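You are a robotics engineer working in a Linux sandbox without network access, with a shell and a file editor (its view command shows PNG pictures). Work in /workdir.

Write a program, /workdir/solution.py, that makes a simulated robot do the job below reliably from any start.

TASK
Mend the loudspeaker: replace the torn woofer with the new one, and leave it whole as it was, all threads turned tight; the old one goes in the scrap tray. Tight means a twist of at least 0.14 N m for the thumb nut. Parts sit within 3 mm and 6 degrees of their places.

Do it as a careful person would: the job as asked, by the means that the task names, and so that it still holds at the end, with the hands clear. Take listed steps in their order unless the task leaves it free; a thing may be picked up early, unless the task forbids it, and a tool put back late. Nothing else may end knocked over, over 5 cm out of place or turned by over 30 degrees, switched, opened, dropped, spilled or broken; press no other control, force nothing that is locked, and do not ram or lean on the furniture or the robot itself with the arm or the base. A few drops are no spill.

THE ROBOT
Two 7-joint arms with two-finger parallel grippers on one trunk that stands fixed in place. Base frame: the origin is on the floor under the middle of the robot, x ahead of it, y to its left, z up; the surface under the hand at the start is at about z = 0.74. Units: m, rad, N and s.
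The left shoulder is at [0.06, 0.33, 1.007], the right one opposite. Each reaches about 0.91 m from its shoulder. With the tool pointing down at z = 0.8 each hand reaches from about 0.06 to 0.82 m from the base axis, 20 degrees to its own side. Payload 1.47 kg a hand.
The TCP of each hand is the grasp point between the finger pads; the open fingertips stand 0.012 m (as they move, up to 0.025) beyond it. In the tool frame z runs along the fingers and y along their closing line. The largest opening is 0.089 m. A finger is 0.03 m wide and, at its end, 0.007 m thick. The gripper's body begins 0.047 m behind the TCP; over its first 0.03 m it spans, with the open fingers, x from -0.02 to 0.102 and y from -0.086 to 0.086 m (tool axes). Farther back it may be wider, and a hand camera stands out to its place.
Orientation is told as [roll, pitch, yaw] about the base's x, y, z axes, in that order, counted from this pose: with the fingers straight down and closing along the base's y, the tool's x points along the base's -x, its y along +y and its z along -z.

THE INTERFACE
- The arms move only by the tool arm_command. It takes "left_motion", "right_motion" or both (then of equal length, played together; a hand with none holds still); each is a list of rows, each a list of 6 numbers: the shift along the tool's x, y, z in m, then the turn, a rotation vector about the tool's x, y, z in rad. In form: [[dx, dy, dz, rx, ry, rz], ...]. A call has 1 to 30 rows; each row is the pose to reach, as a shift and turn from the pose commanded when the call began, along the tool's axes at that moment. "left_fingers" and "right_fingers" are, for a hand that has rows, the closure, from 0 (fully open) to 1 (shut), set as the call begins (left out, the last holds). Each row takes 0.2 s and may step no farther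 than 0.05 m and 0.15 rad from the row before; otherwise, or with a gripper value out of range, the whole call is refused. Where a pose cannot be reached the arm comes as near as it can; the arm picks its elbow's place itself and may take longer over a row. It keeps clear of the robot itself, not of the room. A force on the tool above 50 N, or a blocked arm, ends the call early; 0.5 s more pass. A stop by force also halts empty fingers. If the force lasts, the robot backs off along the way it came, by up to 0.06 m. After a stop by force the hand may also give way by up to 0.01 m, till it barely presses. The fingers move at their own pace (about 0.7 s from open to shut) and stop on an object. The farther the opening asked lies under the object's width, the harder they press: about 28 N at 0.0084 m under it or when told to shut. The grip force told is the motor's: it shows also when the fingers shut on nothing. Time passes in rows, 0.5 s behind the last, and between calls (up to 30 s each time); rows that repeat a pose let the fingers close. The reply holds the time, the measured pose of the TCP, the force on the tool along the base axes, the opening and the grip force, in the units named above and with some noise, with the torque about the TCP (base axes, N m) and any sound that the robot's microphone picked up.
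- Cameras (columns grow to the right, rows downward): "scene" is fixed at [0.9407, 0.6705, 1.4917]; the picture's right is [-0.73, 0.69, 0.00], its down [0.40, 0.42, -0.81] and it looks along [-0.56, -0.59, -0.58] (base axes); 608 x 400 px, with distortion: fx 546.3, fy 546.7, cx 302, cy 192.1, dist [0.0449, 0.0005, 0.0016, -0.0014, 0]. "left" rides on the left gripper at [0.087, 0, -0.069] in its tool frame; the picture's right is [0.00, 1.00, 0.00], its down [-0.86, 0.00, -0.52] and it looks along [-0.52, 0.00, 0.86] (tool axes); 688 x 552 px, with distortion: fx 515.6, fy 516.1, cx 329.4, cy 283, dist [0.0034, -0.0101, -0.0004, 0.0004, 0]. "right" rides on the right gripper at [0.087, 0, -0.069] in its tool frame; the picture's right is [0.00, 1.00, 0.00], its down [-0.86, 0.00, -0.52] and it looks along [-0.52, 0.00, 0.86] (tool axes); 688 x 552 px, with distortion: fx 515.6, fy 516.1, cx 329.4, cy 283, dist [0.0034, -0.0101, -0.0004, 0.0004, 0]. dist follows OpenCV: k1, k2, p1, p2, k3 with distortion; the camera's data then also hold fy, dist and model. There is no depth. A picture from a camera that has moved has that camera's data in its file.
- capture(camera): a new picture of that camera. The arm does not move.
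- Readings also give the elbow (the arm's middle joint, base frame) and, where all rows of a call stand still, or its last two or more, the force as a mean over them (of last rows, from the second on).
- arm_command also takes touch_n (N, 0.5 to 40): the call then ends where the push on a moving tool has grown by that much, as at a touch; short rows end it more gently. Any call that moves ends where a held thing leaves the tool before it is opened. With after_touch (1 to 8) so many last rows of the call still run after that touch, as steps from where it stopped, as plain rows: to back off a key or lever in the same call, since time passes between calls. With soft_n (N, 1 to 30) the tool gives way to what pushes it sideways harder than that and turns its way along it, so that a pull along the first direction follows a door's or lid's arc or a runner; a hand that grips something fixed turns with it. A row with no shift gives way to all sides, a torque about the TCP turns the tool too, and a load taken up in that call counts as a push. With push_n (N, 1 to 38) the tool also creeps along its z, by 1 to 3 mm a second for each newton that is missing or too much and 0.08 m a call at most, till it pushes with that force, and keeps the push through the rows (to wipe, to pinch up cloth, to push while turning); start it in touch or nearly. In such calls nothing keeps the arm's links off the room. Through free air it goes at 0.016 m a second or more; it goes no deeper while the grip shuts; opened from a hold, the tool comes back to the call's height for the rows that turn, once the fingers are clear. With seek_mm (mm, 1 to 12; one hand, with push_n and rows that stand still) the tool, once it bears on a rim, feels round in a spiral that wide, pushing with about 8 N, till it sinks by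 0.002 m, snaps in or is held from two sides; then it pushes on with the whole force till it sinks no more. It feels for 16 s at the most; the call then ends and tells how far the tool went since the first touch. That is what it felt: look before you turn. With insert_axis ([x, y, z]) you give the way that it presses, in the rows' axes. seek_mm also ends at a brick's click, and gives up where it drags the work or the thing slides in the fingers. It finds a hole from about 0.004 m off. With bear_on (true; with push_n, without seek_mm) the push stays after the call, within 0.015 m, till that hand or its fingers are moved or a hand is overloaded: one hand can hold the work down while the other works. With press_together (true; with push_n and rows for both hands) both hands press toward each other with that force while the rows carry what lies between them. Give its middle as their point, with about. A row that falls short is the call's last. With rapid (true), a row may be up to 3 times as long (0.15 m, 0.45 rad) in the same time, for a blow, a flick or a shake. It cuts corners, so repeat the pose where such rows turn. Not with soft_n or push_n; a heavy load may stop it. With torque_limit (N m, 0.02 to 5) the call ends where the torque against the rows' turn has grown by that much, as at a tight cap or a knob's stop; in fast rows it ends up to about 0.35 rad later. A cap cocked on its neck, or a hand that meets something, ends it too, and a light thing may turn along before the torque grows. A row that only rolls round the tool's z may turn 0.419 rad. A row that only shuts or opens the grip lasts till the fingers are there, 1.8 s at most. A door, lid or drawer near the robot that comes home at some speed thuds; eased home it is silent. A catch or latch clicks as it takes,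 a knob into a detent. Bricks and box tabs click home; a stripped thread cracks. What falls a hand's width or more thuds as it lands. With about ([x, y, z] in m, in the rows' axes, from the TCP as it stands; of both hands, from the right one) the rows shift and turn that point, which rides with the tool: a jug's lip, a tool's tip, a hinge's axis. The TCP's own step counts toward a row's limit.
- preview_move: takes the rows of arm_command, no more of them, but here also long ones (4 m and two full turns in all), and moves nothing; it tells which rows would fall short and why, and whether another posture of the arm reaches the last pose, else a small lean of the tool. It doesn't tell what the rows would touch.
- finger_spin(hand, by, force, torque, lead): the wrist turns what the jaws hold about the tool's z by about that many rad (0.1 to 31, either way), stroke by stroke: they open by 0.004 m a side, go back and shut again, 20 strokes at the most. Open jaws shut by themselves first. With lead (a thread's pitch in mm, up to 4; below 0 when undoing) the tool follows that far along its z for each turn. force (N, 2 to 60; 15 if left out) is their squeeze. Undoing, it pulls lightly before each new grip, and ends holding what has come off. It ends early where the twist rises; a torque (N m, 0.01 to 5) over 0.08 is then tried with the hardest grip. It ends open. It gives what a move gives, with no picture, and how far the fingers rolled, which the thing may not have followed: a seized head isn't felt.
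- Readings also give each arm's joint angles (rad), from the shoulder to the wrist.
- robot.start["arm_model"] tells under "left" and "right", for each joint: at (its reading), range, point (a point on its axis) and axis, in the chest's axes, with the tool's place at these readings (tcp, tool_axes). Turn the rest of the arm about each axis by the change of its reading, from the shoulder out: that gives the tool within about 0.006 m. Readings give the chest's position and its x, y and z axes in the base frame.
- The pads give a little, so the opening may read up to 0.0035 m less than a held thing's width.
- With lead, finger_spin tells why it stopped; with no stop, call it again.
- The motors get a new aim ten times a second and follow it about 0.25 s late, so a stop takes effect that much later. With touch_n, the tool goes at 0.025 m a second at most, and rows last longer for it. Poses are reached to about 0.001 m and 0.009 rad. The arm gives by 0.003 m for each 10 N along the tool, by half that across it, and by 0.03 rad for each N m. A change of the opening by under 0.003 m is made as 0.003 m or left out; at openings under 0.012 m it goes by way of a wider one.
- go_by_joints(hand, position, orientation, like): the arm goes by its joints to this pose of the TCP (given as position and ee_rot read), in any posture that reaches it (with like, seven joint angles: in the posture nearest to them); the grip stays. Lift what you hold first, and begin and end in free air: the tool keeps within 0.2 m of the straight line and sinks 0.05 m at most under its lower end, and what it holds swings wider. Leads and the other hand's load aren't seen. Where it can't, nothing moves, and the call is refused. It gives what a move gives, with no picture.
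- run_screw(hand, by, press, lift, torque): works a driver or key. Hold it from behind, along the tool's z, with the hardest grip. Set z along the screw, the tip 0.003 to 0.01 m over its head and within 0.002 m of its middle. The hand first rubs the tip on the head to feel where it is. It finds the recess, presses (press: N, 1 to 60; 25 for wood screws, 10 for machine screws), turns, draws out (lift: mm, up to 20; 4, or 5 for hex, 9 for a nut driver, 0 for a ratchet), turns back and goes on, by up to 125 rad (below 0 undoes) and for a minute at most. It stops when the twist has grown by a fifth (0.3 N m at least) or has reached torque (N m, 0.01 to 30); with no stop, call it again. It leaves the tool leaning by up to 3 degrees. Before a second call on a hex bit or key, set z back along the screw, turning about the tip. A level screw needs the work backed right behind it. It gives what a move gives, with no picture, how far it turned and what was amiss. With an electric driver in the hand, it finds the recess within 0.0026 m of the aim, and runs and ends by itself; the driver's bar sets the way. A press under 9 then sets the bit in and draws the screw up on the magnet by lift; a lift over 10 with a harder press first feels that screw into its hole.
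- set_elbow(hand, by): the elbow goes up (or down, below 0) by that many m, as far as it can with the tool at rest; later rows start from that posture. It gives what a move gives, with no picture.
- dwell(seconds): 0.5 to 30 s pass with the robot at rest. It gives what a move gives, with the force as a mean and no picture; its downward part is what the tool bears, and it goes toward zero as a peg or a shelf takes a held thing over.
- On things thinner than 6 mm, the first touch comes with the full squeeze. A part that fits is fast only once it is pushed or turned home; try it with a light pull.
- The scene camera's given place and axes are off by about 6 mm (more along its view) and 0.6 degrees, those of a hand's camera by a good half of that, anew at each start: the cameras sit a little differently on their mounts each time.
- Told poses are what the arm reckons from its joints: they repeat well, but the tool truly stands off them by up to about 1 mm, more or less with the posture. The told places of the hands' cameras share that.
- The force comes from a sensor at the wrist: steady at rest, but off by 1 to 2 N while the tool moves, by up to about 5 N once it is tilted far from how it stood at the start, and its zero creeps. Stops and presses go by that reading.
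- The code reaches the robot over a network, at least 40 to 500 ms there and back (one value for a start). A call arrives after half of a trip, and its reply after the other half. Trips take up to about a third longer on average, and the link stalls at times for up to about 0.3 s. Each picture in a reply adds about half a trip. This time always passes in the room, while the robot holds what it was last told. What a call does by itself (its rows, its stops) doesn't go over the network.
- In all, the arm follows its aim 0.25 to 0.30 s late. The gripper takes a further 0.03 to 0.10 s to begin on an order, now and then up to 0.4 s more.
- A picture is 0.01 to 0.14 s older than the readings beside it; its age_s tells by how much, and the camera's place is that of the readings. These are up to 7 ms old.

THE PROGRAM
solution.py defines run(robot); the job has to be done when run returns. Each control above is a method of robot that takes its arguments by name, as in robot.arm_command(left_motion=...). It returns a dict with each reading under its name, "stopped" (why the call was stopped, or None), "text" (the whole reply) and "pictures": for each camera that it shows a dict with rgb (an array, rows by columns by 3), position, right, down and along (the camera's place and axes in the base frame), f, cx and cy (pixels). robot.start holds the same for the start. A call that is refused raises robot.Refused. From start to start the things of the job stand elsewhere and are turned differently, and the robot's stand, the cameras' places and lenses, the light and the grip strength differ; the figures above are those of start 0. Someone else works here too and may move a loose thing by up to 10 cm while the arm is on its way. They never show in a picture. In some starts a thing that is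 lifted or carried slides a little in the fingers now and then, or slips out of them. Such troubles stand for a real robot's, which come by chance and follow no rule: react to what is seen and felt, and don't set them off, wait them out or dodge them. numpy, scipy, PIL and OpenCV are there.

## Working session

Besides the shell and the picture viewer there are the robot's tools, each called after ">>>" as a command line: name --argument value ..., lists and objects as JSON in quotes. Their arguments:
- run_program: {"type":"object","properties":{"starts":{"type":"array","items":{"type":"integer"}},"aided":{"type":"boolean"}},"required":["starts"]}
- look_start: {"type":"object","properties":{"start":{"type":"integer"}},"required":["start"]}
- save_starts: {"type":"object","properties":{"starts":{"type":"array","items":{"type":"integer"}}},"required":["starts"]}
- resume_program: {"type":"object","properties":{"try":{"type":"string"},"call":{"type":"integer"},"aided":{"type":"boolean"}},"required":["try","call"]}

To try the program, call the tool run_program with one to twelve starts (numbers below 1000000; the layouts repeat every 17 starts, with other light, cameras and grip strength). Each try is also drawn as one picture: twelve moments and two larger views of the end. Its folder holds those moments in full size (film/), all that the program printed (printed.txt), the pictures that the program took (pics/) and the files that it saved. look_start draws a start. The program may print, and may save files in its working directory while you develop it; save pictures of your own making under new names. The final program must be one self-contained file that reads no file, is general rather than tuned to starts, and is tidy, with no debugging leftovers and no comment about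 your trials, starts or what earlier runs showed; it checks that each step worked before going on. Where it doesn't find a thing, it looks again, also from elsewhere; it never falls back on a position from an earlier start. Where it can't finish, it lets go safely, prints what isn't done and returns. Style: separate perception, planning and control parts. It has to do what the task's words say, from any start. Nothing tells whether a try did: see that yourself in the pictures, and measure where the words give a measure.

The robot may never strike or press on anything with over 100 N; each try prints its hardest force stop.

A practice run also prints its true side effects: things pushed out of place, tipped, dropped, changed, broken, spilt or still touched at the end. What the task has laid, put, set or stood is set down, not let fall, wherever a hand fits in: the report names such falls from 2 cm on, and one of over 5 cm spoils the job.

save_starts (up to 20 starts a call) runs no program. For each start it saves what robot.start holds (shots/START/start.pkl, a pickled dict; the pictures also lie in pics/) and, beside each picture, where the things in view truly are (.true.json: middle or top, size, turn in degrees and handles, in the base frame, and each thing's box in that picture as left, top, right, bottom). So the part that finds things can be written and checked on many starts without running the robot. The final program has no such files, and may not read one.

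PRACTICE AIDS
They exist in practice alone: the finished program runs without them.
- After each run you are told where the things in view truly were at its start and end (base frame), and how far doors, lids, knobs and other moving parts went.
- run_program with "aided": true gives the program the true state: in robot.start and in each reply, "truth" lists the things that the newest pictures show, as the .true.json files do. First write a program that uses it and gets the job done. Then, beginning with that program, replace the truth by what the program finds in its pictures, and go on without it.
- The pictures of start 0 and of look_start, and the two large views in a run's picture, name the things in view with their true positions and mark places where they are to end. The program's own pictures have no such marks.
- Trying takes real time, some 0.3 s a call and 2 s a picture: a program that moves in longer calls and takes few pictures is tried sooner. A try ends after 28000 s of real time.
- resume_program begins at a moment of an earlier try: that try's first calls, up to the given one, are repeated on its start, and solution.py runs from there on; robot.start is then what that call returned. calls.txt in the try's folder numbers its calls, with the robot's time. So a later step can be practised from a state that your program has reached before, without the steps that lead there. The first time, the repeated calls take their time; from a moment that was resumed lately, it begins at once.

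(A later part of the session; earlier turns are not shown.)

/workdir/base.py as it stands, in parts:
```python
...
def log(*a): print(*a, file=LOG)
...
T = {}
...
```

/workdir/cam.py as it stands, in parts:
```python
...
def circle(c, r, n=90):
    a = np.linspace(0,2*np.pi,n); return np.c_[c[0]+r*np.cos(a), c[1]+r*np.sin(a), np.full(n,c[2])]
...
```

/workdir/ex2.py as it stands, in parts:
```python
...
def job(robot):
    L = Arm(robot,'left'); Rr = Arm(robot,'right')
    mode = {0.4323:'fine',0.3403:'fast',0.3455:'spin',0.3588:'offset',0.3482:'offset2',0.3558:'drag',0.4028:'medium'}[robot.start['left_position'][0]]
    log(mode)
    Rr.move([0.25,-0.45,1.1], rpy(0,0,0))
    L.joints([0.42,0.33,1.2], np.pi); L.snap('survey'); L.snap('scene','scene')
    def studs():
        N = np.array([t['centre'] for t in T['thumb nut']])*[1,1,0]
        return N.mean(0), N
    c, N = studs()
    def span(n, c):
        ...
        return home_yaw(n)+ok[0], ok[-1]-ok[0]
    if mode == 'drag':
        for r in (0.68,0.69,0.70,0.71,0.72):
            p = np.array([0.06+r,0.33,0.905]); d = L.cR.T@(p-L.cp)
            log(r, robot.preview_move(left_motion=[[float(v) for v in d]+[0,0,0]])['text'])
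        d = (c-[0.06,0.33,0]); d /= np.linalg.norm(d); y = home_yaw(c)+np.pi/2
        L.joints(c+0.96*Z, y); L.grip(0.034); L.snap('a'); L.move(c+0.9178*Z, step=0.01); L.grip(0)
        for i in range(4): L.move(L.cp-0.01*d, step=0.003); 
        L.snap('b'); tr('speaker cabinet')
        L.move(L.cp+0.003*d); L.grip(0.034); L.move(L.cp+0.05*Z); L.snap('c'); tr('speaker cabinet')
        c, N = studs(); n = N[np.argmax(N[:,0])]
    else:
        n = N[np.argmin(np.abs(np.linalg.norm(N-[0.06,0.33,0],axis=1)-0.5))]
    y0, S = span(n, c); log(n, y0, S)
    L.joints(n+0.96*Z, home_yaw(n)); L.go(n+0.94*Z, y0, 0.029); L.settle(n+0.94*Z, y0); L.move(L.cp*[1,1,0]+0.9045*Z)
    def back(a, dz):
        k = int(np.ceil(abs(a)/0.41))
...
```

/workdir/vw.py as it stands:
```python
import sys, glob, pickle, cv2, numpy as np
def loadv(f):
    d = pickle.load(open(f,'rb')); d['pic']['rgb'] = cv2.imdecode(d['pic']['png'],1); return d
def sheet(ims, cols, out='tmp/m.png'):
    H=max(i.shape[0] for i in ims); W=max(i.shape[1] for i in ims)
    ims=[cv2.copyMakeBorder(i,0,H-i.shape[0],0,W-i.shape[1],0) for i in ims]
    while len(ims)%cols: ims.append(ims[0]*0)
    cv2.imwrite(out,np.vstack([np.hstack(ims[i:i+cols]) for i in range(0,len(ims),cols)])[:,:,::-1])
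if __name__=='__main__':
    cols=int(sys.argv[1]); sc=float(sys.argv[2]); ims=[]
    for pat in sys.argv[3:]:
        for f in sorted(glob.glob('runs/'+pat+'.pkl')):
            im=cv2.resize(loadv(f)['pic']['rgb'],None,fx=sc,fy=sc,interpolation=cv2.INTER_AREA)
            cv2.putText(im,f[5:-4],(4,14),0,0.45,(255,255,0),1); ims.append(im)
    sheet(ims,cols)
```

View /workdir/tmp/m.png

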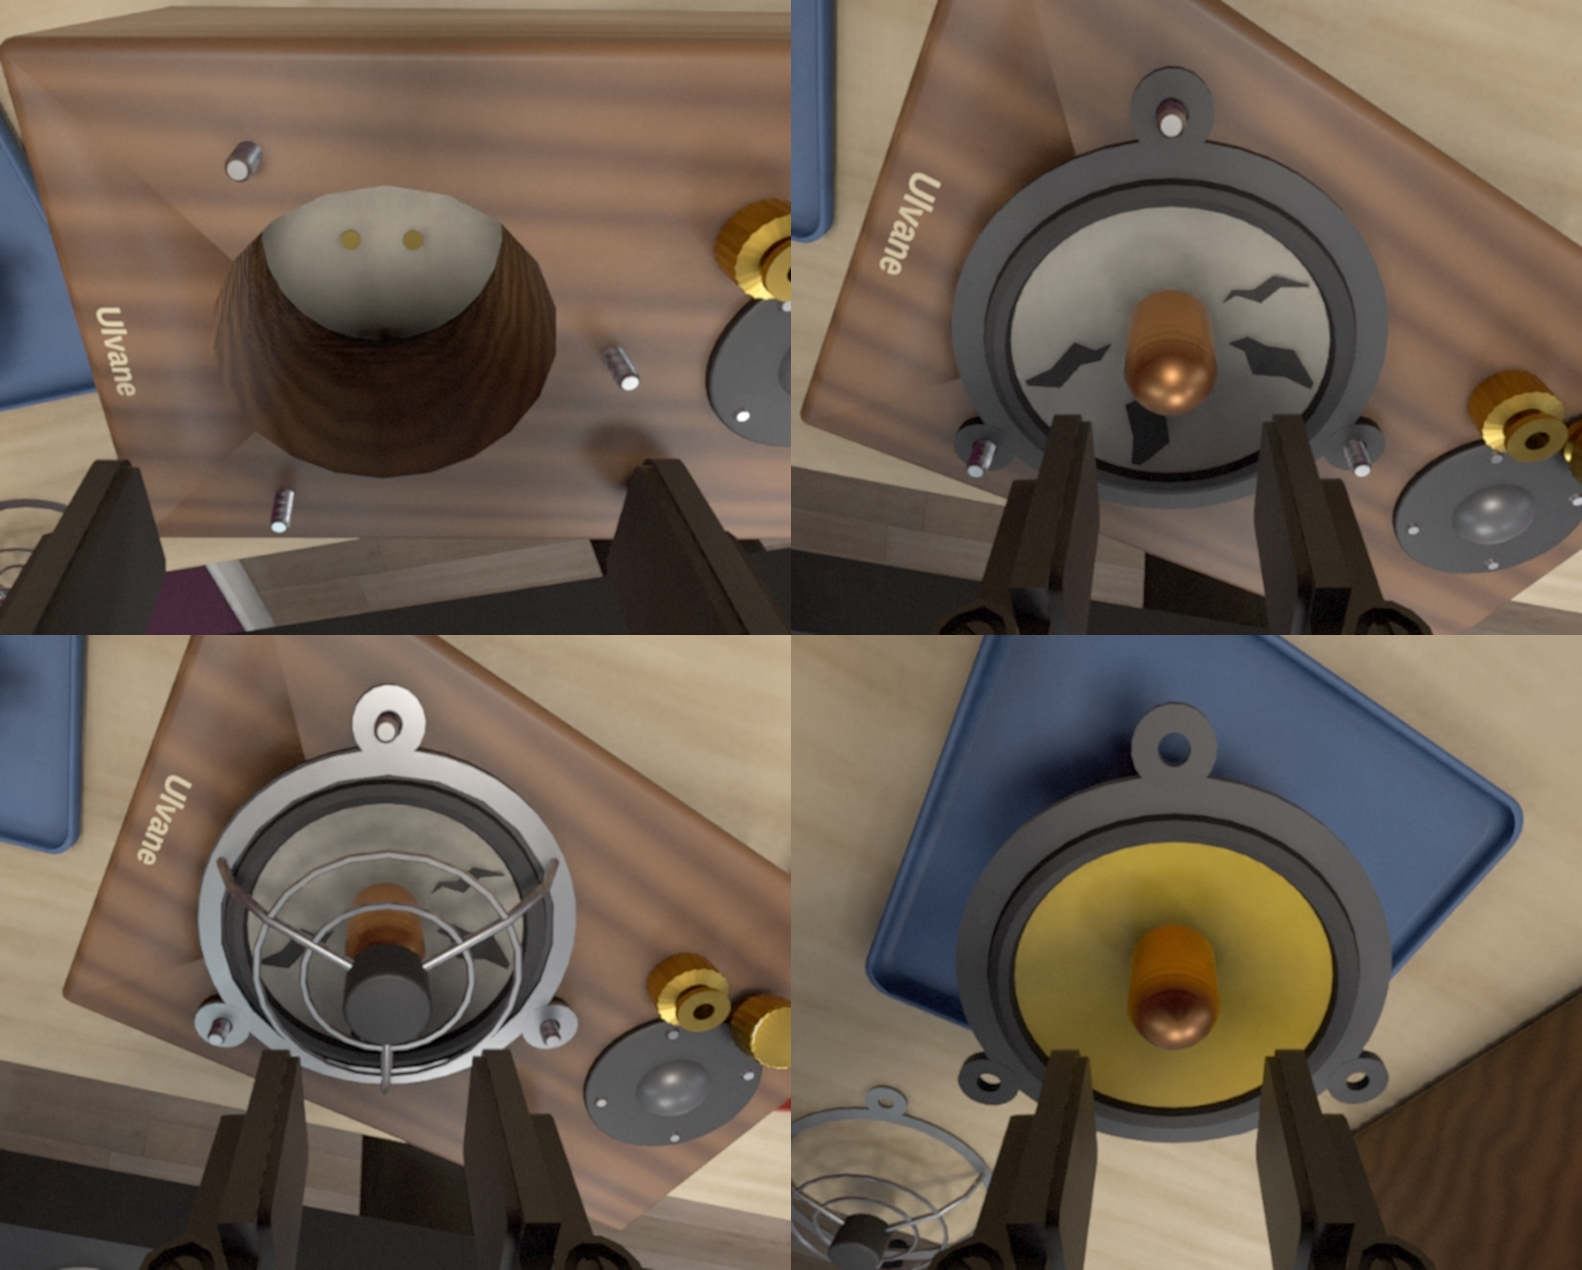

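```bash
mkdir -p /workdir/src && cd /workdir && cat > src/a_head.py <<'E'
"""Replace a loudspeaker's torn woofer with the new one.

The file has three parts: perception (edge models of the parts, fitted to the
pictures), planning (reach, wrist angles, places to put things) and control
(moves of one arm, and the job's steps built from them).
"""
from collections import namedtuple

import cv2
import numpy as np
from scipy.spatial.transform import Rotation

UP = np.array([0.0, 0.0, 1.0])
THIRDS = np.radians([0.0, 120.0, 240.0])


def heading(angle):
    return np.array([np.cos(angle), np.sin(angle), 0.0])


def wrap(angle, period=2 * np.pi):
    return (angle + period / 2) % period - period / 2


def turn(vector):
    return Rotation.from_rotvec(vector).as_matrix()


def at_height(point, z):
    return np.array([point[0], point[1], z])


def apart(a, b):
    """Distance of two points as seen from above."""
    return float(np.hypot(a[0] - b[0], a[1] - b[1]))


class Pose(namedtuple("Pose", "p R")):
    """A place p and axes R."""

    @staticmethod
    def level(point, yaw=0.0):
        return Pose(np.array(point, float), turn(yaw * UP))

    def __matmul__(self, other):
        return Pose(self.p + self.R @ other.p, self.R @ other.R)

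    def inverse(self):
        return Pose(-self.R.T @ self.p, self.R.T)

    def point(self, local):
        return self.p + np.asarray(local, float) @ self.R.T

    def nudged(self, step):
        """Shifted by step[:3] and turned in place by step[3:], in the outer frame's axes."""
        return Pose(self.p + step[:3], turn(step[3:]) @ self.R)

    @property
    def yaw(self):
        return float(np.arctan2(self.R[1, 0], self.R[0, 0]))

    @property
    def tilt(self):
        return float(np.arccos(np.clip(self.R[2, 2], -1, 1)))
E
cat > geo.py <<'E'
import sys, glob, pickle
exec(open('src/a_head.py').read())
from vw import loadv, sheet
np.set_printoptions(precision=4, suppress=True, linewidth=200)
class Picture:
    def __init__(s, d, opening=None):
        s.d=d; s.rgb=d['rgb']
        u,_,vt=np.linalg.svd(np.array([d['right'],d['down'],d['along']],float).T)
        s.told=Pose(np.array(d['position'],float),u@vt); s.mount=np.zeros(6)
        l=np.log(cv2.GaussianBlur(s.rgb.astype(np.float32),(0,0),0.9)+20)
        s.tones=np.dstack([l.mean(2), l[...,0]-l[...,2], l[...,1]-(l[...,0]+l[...,2])/2])
        s.free=np.ones(s.rgb.shape[:2],np.uint8)
        if opening is not None:
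            cam=Pose(np.array([0.087,0,-0.069]),np.array([[0,1,0],[-0.857,0,-0.516],[-0.516,0,0.857]]).T)
            tip=0.025-0.013*(opening/0.089)**2
            for sg in (-1,1):
                P=[[x,sg*(opening/2+y),z] for x in (-0.016,0.016) for y,z in ((-0.001,tip),(0.008,tip),(-0.001,-0.03),(0.028,-0.03))]
                uv=s.lens(cam.inverse().point(P))
                cv2.fillConvexPoly(s.free,cv2.convexHull(uv.round().astype(np.int32)),0)
            s.free=cv2.erode(s.free,np.ones((17,17),np.uint8))
    def lens(s,Q):
        d=s.d; k1,k2,p1,p2,k3=d['dist']
        z=np.maximum(Q[...,2],1e-3); x=np.clip(Q[...,0]/z,-1.5,1.5); y=np.clip(Q[...,1]/z,-1.5,1.5); r=x*x+y*y; k=1+r*(k1+r*(k2+r*k3))
        return np.stack([d['cx']+d['f']*(x*k+2*p1*x*y+p2*(r+2*x*x)), d['cy']+d['fy']*(y*k+p1*(r+2*y*y)+2*p2*x*y)],-1)
    def pose(s,m=None):
        m=s.mount if m is None else m
        return s.told@Pose(m[:3],turn(m[3:]))
    def proj(s,P,m=None): return s.lens(s.pose(m).inverse().point(P))
    def sample(s,im,uv): return cv2.remap(im,uv.astype(np.float32),None,cv2.INTER_LINEAR)
    def edges(s,uv,n,reach):
        t=np.arange(-reach-1,reach+1.01,0.5); tang=n[:,::-1]*[1,-1]
        pos=uv[:,None]+n[:,None]*t[None,:,None]
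        prof=sum(s.sample(s.tones,pos+k*tang[:,None]) for k in (-1.5,0,1.5))/3
        g=np.linalg.norm(prof[:,2:]-prof[:,:-2],axis=2); t=t[1:-1]
        peak=(g[:,1:-1]>=g[:,:-2])&(g[:,1:-1]>g[:,2:])
        sc=g[:,1:-1]*peak*np.exp(-0.5*(t[1:-1]/(0.7*reach))**2)
        i=sc.argmax(1)+1; r=np.arange(len(uv)); a,b,c=g[r,i-1],g[r,i],g[r,i+1]
        off=t[i]+0.25*(a-c)/np.minimum(a-2*b+c,-1e-6)
        ok=(sc.max(1)>0)&(s.sample(s.free,pos).min(1)>0)
        return off, ok*b*b/(b*b+0.03**2)
    def ortho(s,pose,half,px):
        a=np.arange(-half,half,px); X,Y=np.meshgrid(a,-a)
        return s.sample(s.rgb,s.proj(pose.point(np.dstack([X,Y,0*X]))))
def arc(r,z,n,c=(0,0),a0=0,a1=2*np.pi,low=None,sg=1):
    a=a0+(a1-a0)*(np.arange(n)+.5)/n; N=np.c_[np.cos(a),np.sin(a),0*a]
    return np.c_[r*N+[c[0],c[1],z],sg*N,np.full(n,0 if low is None else z-low)]
def line(a,b,z,n):
    a,b=np.array(a),np.array(b); t=(np.arange(n)+.5)/n; d=(b-a)/np.linalg.norm(b-a)
    return np.c_[a+t[:,None]*(b-a),np.full(n,z),np.tile([d[1],-d[0],0,0],(n,1))]
G=dict(front=0.167,back=-0.083,side=0.0775,ez=-0.001,tu=0.11,tr=0.03,tz=0.002,pr=0.046,R=0.062,sr=0.0025,sz=0.013,fr=0.0565,fz=0.004,cr=0.043,cz=0.004,er=0.0085,hr=0.0035,
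       go=0.0565,gi=0.049,gz=0.006,ge=0.0085,gh=0.0035,nr=0.011,nz=0.024,kr=0.012,kz=0.041,ccz=0.004,ccr=0.043)
def shapes(g):
    S={}; st=[g['R']*heading(a) for a in THIRDS]
    C=[(g['front'],-g['side']),(g['front'],g['side']),(g['back'],g['side']),(g['back'],-g['side'])]
    S['outline']=np.vstack([line(C[i],C[(i+1)%4],g['ez'],[16,26][i%2])[1:-1] for i in range(4)])
    S['tweeter']=arc(g['tr'],g['tz'],36,(g['tu'],0),low=0)
    S['pocket']=arc(g['pr'],0,60)
    S['studs']=np.vstack([arc(g['sr'],g['sz'],10,c) for c in st])
    S['flange']=np.vstack([arc(g['fr'],g['fz'],20,a0=a+0.2,a1=a+1.89,low=0) for a in THIRDS])
    S['cone']=arc(g['cr'],g['cz'],60)
    S['ears']=np.vstack([arc(g['er'],g['fz'],12,c,a-1.9,a+1.9,low=0) for a,c in zip(THIRDS,st)])
    S['holes']=np.vstack([arc(g['hr'],g['fz'],10,c,low=0,sg=-1) for a,c in zip(THIRDS,st)])
    S['ring']=np.vstack([arc(g['go'],g['gz'],18,a0=a+0.25,a1=a+1.84) for a in THIRDS]+[arc(g['gi'],g['gz'],54)])
    S['gears']=np.vstack([arc(g['ge'],g['gz'],12,c,a-1.9,a+1.9) for a,c in zip(THIRDS,st)])
    S['gholes']=np.vstack([arc(g['gh'],g['gz'],10,c) for a,c in zip(THIRDS,st)])
    S['nuts']=np.vstack([arc(g['nr'],g['nz'],20,c) for c in st])
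    S['knob']=arc(g['kr'],g['kz'],20)
    return S
def placed(sh,pose,pic):
    P=pose.point(sh[:,:3]); N=sh[:,3:6]@pose.R.T
    facing=((pic.pose().p-P)*N).sum(1)>0
    return facing
def pts(sh,facing): return sh[:,:3]-(facing*sh[:,6])[:,None]*UP
def match(pic,sh,pose,reach):
    facing=placed(sh,pose,pic); L=pts(sh,facing); uv=pic.proj(pose.point(L))
    t=pic.proj(pose.point(L+1e-4*np.cross(UP,sh[:,3:6])))-uv; n=t[:,::-1]*[1,-1]; n/=np.linalg.norm(n,axis=1,keepdims=True)+1e-12
    off,w=pic.edges(uv,n,reach)
    return facing,uv+n*off[:,None],n,w
def overlay(pic,sh,pose,sc=1.0):
    im=cv2.resize((255*(pic.rgb/255.)**0.7).astype(np.uint8),None,fx=sc,fy=sc,interpolation=cv2.INTER_CUBIC)
    uv=pic.proj(pose.point(pts(sh,placed(sh,pose,pic))))
    cs,_=cv2.findContours(cv2.resize(pic.free,None,fx=sc,fy=sc),cv2.RETR_LIST,cv2.CHAIN_APPROX_SIMPLE); cv2.drawContours(im,cs,-1,(255,0,255),1)
    for q in uv: cv2.circle(im,tuple((((q+.5)*sc-.5)*16).round().astype(int).tolist()),20,(0,255,0),-1,cv2.LINE_AA,4)
    return im
def cabpose(tr):
    t=[t for t in tr if t['name']=='speaker cabinet'][0]; a=np.radians(t['yaw'])
    return Pose.level(at_height(np.array(t['centre'])-0.042*heading(a),0.862),a)
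E
cat > t3.py <<'E'
from geo import *
S=shapes(G); ims=[]
for n,parts in [('v007_cal','outline tweeter ring nuts knob'),('v052_empty','outline tweeter pocket studs'),('v041_aboveold','outline tweeter flange cone ears studs'),('v031_aboveguard','outline tweeter ring gears knob studs')]:
    d=loadv('runs/006_start2/'+n+'.pkl'); p=Picture(d['pic'],d['w'])
    ims.append(overlay(p,np.vstack([S[k] for k in parts.split()]),cabpose(d['truth']),1.15))
sheet(ims,2)
E
python3 t3.py
```

```text
(no output)
```

View /workdir/tmp/m.png

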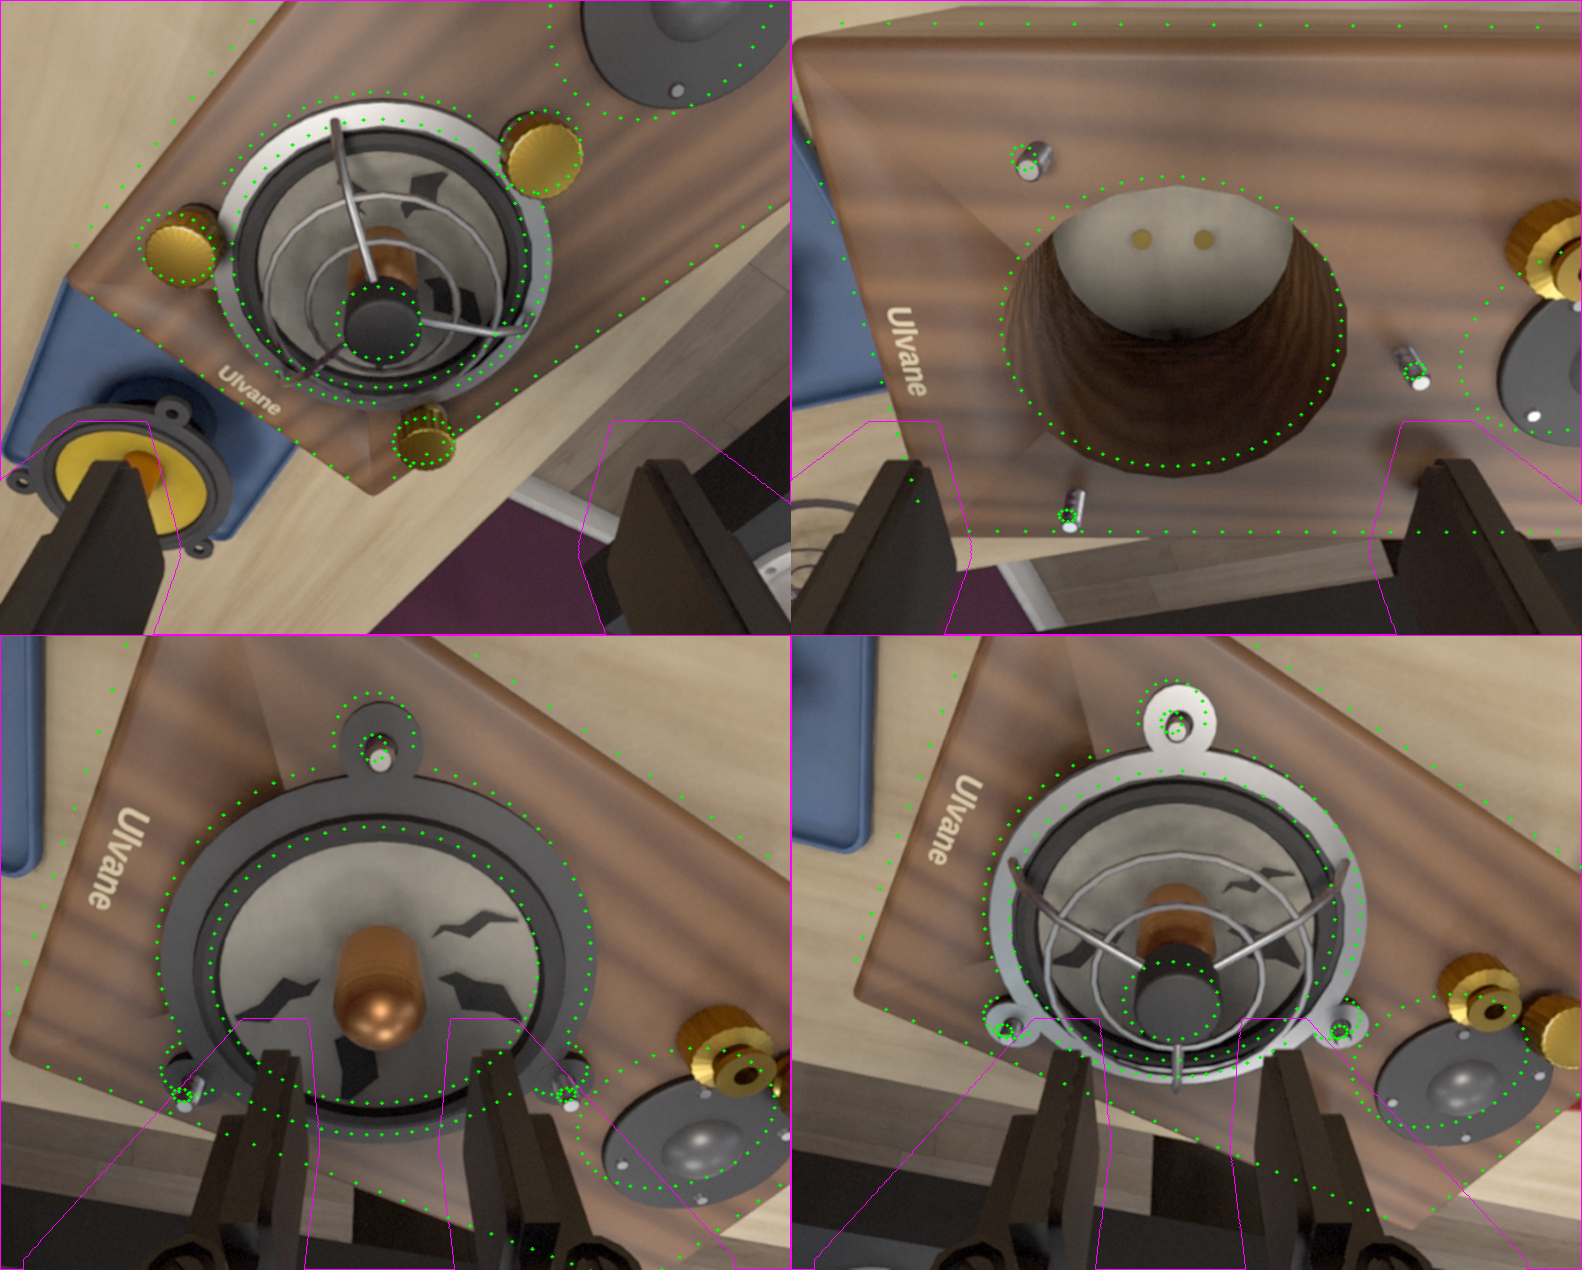

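```bash
cd /workdir && sed -i 's/for x in (-0.016,0.016) for y,z in ((-0.001,tip),(0.008,tip),(-0.001,-0.03),(0.028,-0.03))/for x,y,z in ((-0.012,0,tip),(0.012,0,tip),(0.012,0.007,tip),(0.015,0.02,-0.02),(-0.015,0,-0.02),(-0.015,0,tip-0.02),(0.015,0.026,-0.04))/; s/np.ones((17,17)/np.ones((13,13)/' geo.py && cat > t4.py <<'E'
from geo import *
import time
G.update(tu=0.117,tr=0.029,cr=0.0415)
groups={'cal':('v005_far v006_cal v007_cal v008_cal v009_cal','outline tweeter ring nuts knob'),
 'nonuts':('v028_nonuts v029_nonuts v030_nonuts v031_aboveguard','outline tweeter ring gears studs knob'),
 'noguard':('v038_noguard v039_noguard v040_noguard v041_aboveold','outline tweeter flange cone ears studs'),
 'empty':('v049_empty v050_empty v051_empty v052_empty','outline tweeter pocket studs')}
V=[]; poses=[]; starts=[0,2,10]
for si,s in enumerate(starts):
    for g,(ns,parts) in groups.items():
        ds=[loadv(f) for n in ns.split() for f in glob.glob(f'runs/006_start{s}/{n}.pkl')]
        if not ds: print('none',s,g); continue
        poses.append(cabpose(ds[0]['truth']))
        for d in ds: V.append((Picture(d['pic'],d['w']),si,len(poses)-1,parts.split()))
keys=[k for k in G if k not in('ccz','ccr','hr','gh','R')]
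nm=6*len(starts); npo=3*len(poses)
x=np.zeros(nm+npo+len(keys)+len(starts))
def unpack(x):
    g=dict(G); 
    for i,k in enumerate(keys): g[k]=G[k]+x[nm+npo+i]
    return shapes(g),g
def po(x,si,j):
    e=x[nm+3*j:nm+3*j+3]; return poses[j].nudged(np.array([e[0],e[1],x[len(x)-len(starts)+si],0,0,e[2]]))
sig=np.r_[np.tile([.003]*3+[.006]*3,len(starts)),np.tile([.002,.002,.02],len(poses)),np.full(len(keys),.002),np.full(len(starts),.0005)]
for it,reach in enumerate([14,14,10,10,7,5,4,3,3,3]):
    S,g=unpack(x); M=[]
    for p,si,j,parts in V:
        p.mount=x[6*si:6*si+6]; M.append(match(p,np.vstack([S[k] for k in parts]),po(x,si,j),reach))
    def res(x):
        S,g=unpack(x)
        return np.concatenate([((p.proj(po(x,si,j).point(pts(np.vstack([S[k] for k in parts]),f)),x[6*si:6*si+6])-q)*n).sum(1) for (p,si,j,parts),(f,q,n,w) in zip(V,M)])
    r=res(x); J=np.array([(res(x+1e-5*np.eye(len(x))[i])-r)/1e-5 for i in range(len(x))]).T
    w0=np.concatenate([m[3] for m in M]); dx=0*x
    for k in range(6):
        w=w0/(1+((r+J@dx)/(reach/4))**2)/(reach/2)**2
        dx=np.linalg.solve(J.T@(J*w[:,None])+np.diag(sig**-2), -J.T@(w*r)-x/sig**2)
    x=x+dx; print(reach,np.median(abs((r+J@dx)[w0>.5])))
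S,g=unpack(x); print({k:round(float(v),5) for k,v in g.items()})
print(x[:nm].reshape(-1,6)); print(x[nm:nm+npo].reshape(-1,3)); print(x[-len(starts):])
r=res(x); lab=np.concatenate([[k]*len(S[k]) for v in V for k in v[3]])
for k in S:
    m=(lab==k)&(w0>.3)
    if m.any(): print(k,m.sum(),round(m.sum()/(lab==k).sum(),2),np.median(abs(r[m])).round(2))
pickle.dump(g,open('tmp/g.pkl','wb'))
ims=[]
for i in (19,24,29,33):
    p,si,j,parts=V[i]; p.mount=x[6*si:6*si+6]; ims.append(overlay(p,np.vstack([S[k] for k in parts]),po(x,si,j),1.15))
sheet(ims,2)
E
time python3 t4.py
```

```text
14 0.7074519475985368
14 0.5373838820063301
10 0.4739209853289367
10 0.46816323165664037
7 0.4486502536532819
5 0.43329202212922513
4 0.4234766252274236
3 0.41416468368240994
3 0.41507449108773437
3 0.4156251076907684
{'front': 0.16594, 'back': -0.08234, 'side': 0.07675, 'ez': -0.00266, 'tu': 0.11916, 'tr': 0.03068, 'tz': 0.00206, 'pr': 0.04613, 'R': 0.062, 'sr': 0.00211, 'sz': 0.01299, 'fr': 0.05658, 'fz': 0.00362, 'cr': 0.04185, 'cz': 0.00317, 'er': 0.00896, 'hr': 0.0035, 'go': 0.0563, 'gi': 0.04961, 'gz': 0.00573, 'ge': 0.00917, 'gh': 0.0035, 'nr': 0.01017, 'nz': 0.02342, 'kr': 0.01094, 'kz': 0.04034, 'ccz': 0.004, 'ccr': 0.043}
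[[-0.0005 -0.0018 -0.0037  0.0025 -0.0034  0.0021]
 [-0.0015 -0.0028  0.0009  0.0023  0.0012  0.0002]
 [-0.0014  0.001  -0.0024  0.0055  0.0018 -0.0012]]
[[ 0.0003 -0.      0.0055]
 [ 0.0009  0.     -0.005 ]
 [ 0.0004 -0.     -0.0019]
 [ 0.0004 -0.0001 -0.0022]
 [ 0.      0.     -0.0021]
 [ 0.0007 -0.0002 -0.0044]
 [ 0.0005  0.0002 -0.0031]
 [ 0.0003  0.0001 -0.0023]
 [ 0.0004  0.0004 -0.0093]
 [ 0.0011 -0.0006 -0.0082]
 [ 0.001  -0.0006 -0.0068]
 [ 0.0004 -0.0004 -0.0068]]
[-0.      0.0001 -0.0001]
outline 2557 0.66 0.48
tweeter 995 0.54 0.29
pocket 675 0.94 0.4
studs 1061 0.98 0.57
flange 687 0.95 0.35
cone 687 0.95 0.3
ears 412 0.95 0.38
ring 2872 0.98 0.42
gears 431 1.0 0.43
nuts 900 1.0 0.47
knob 540 1.0 0.53
real	0m27.939s
user	0m24.643s
sys	0m5.383s
```

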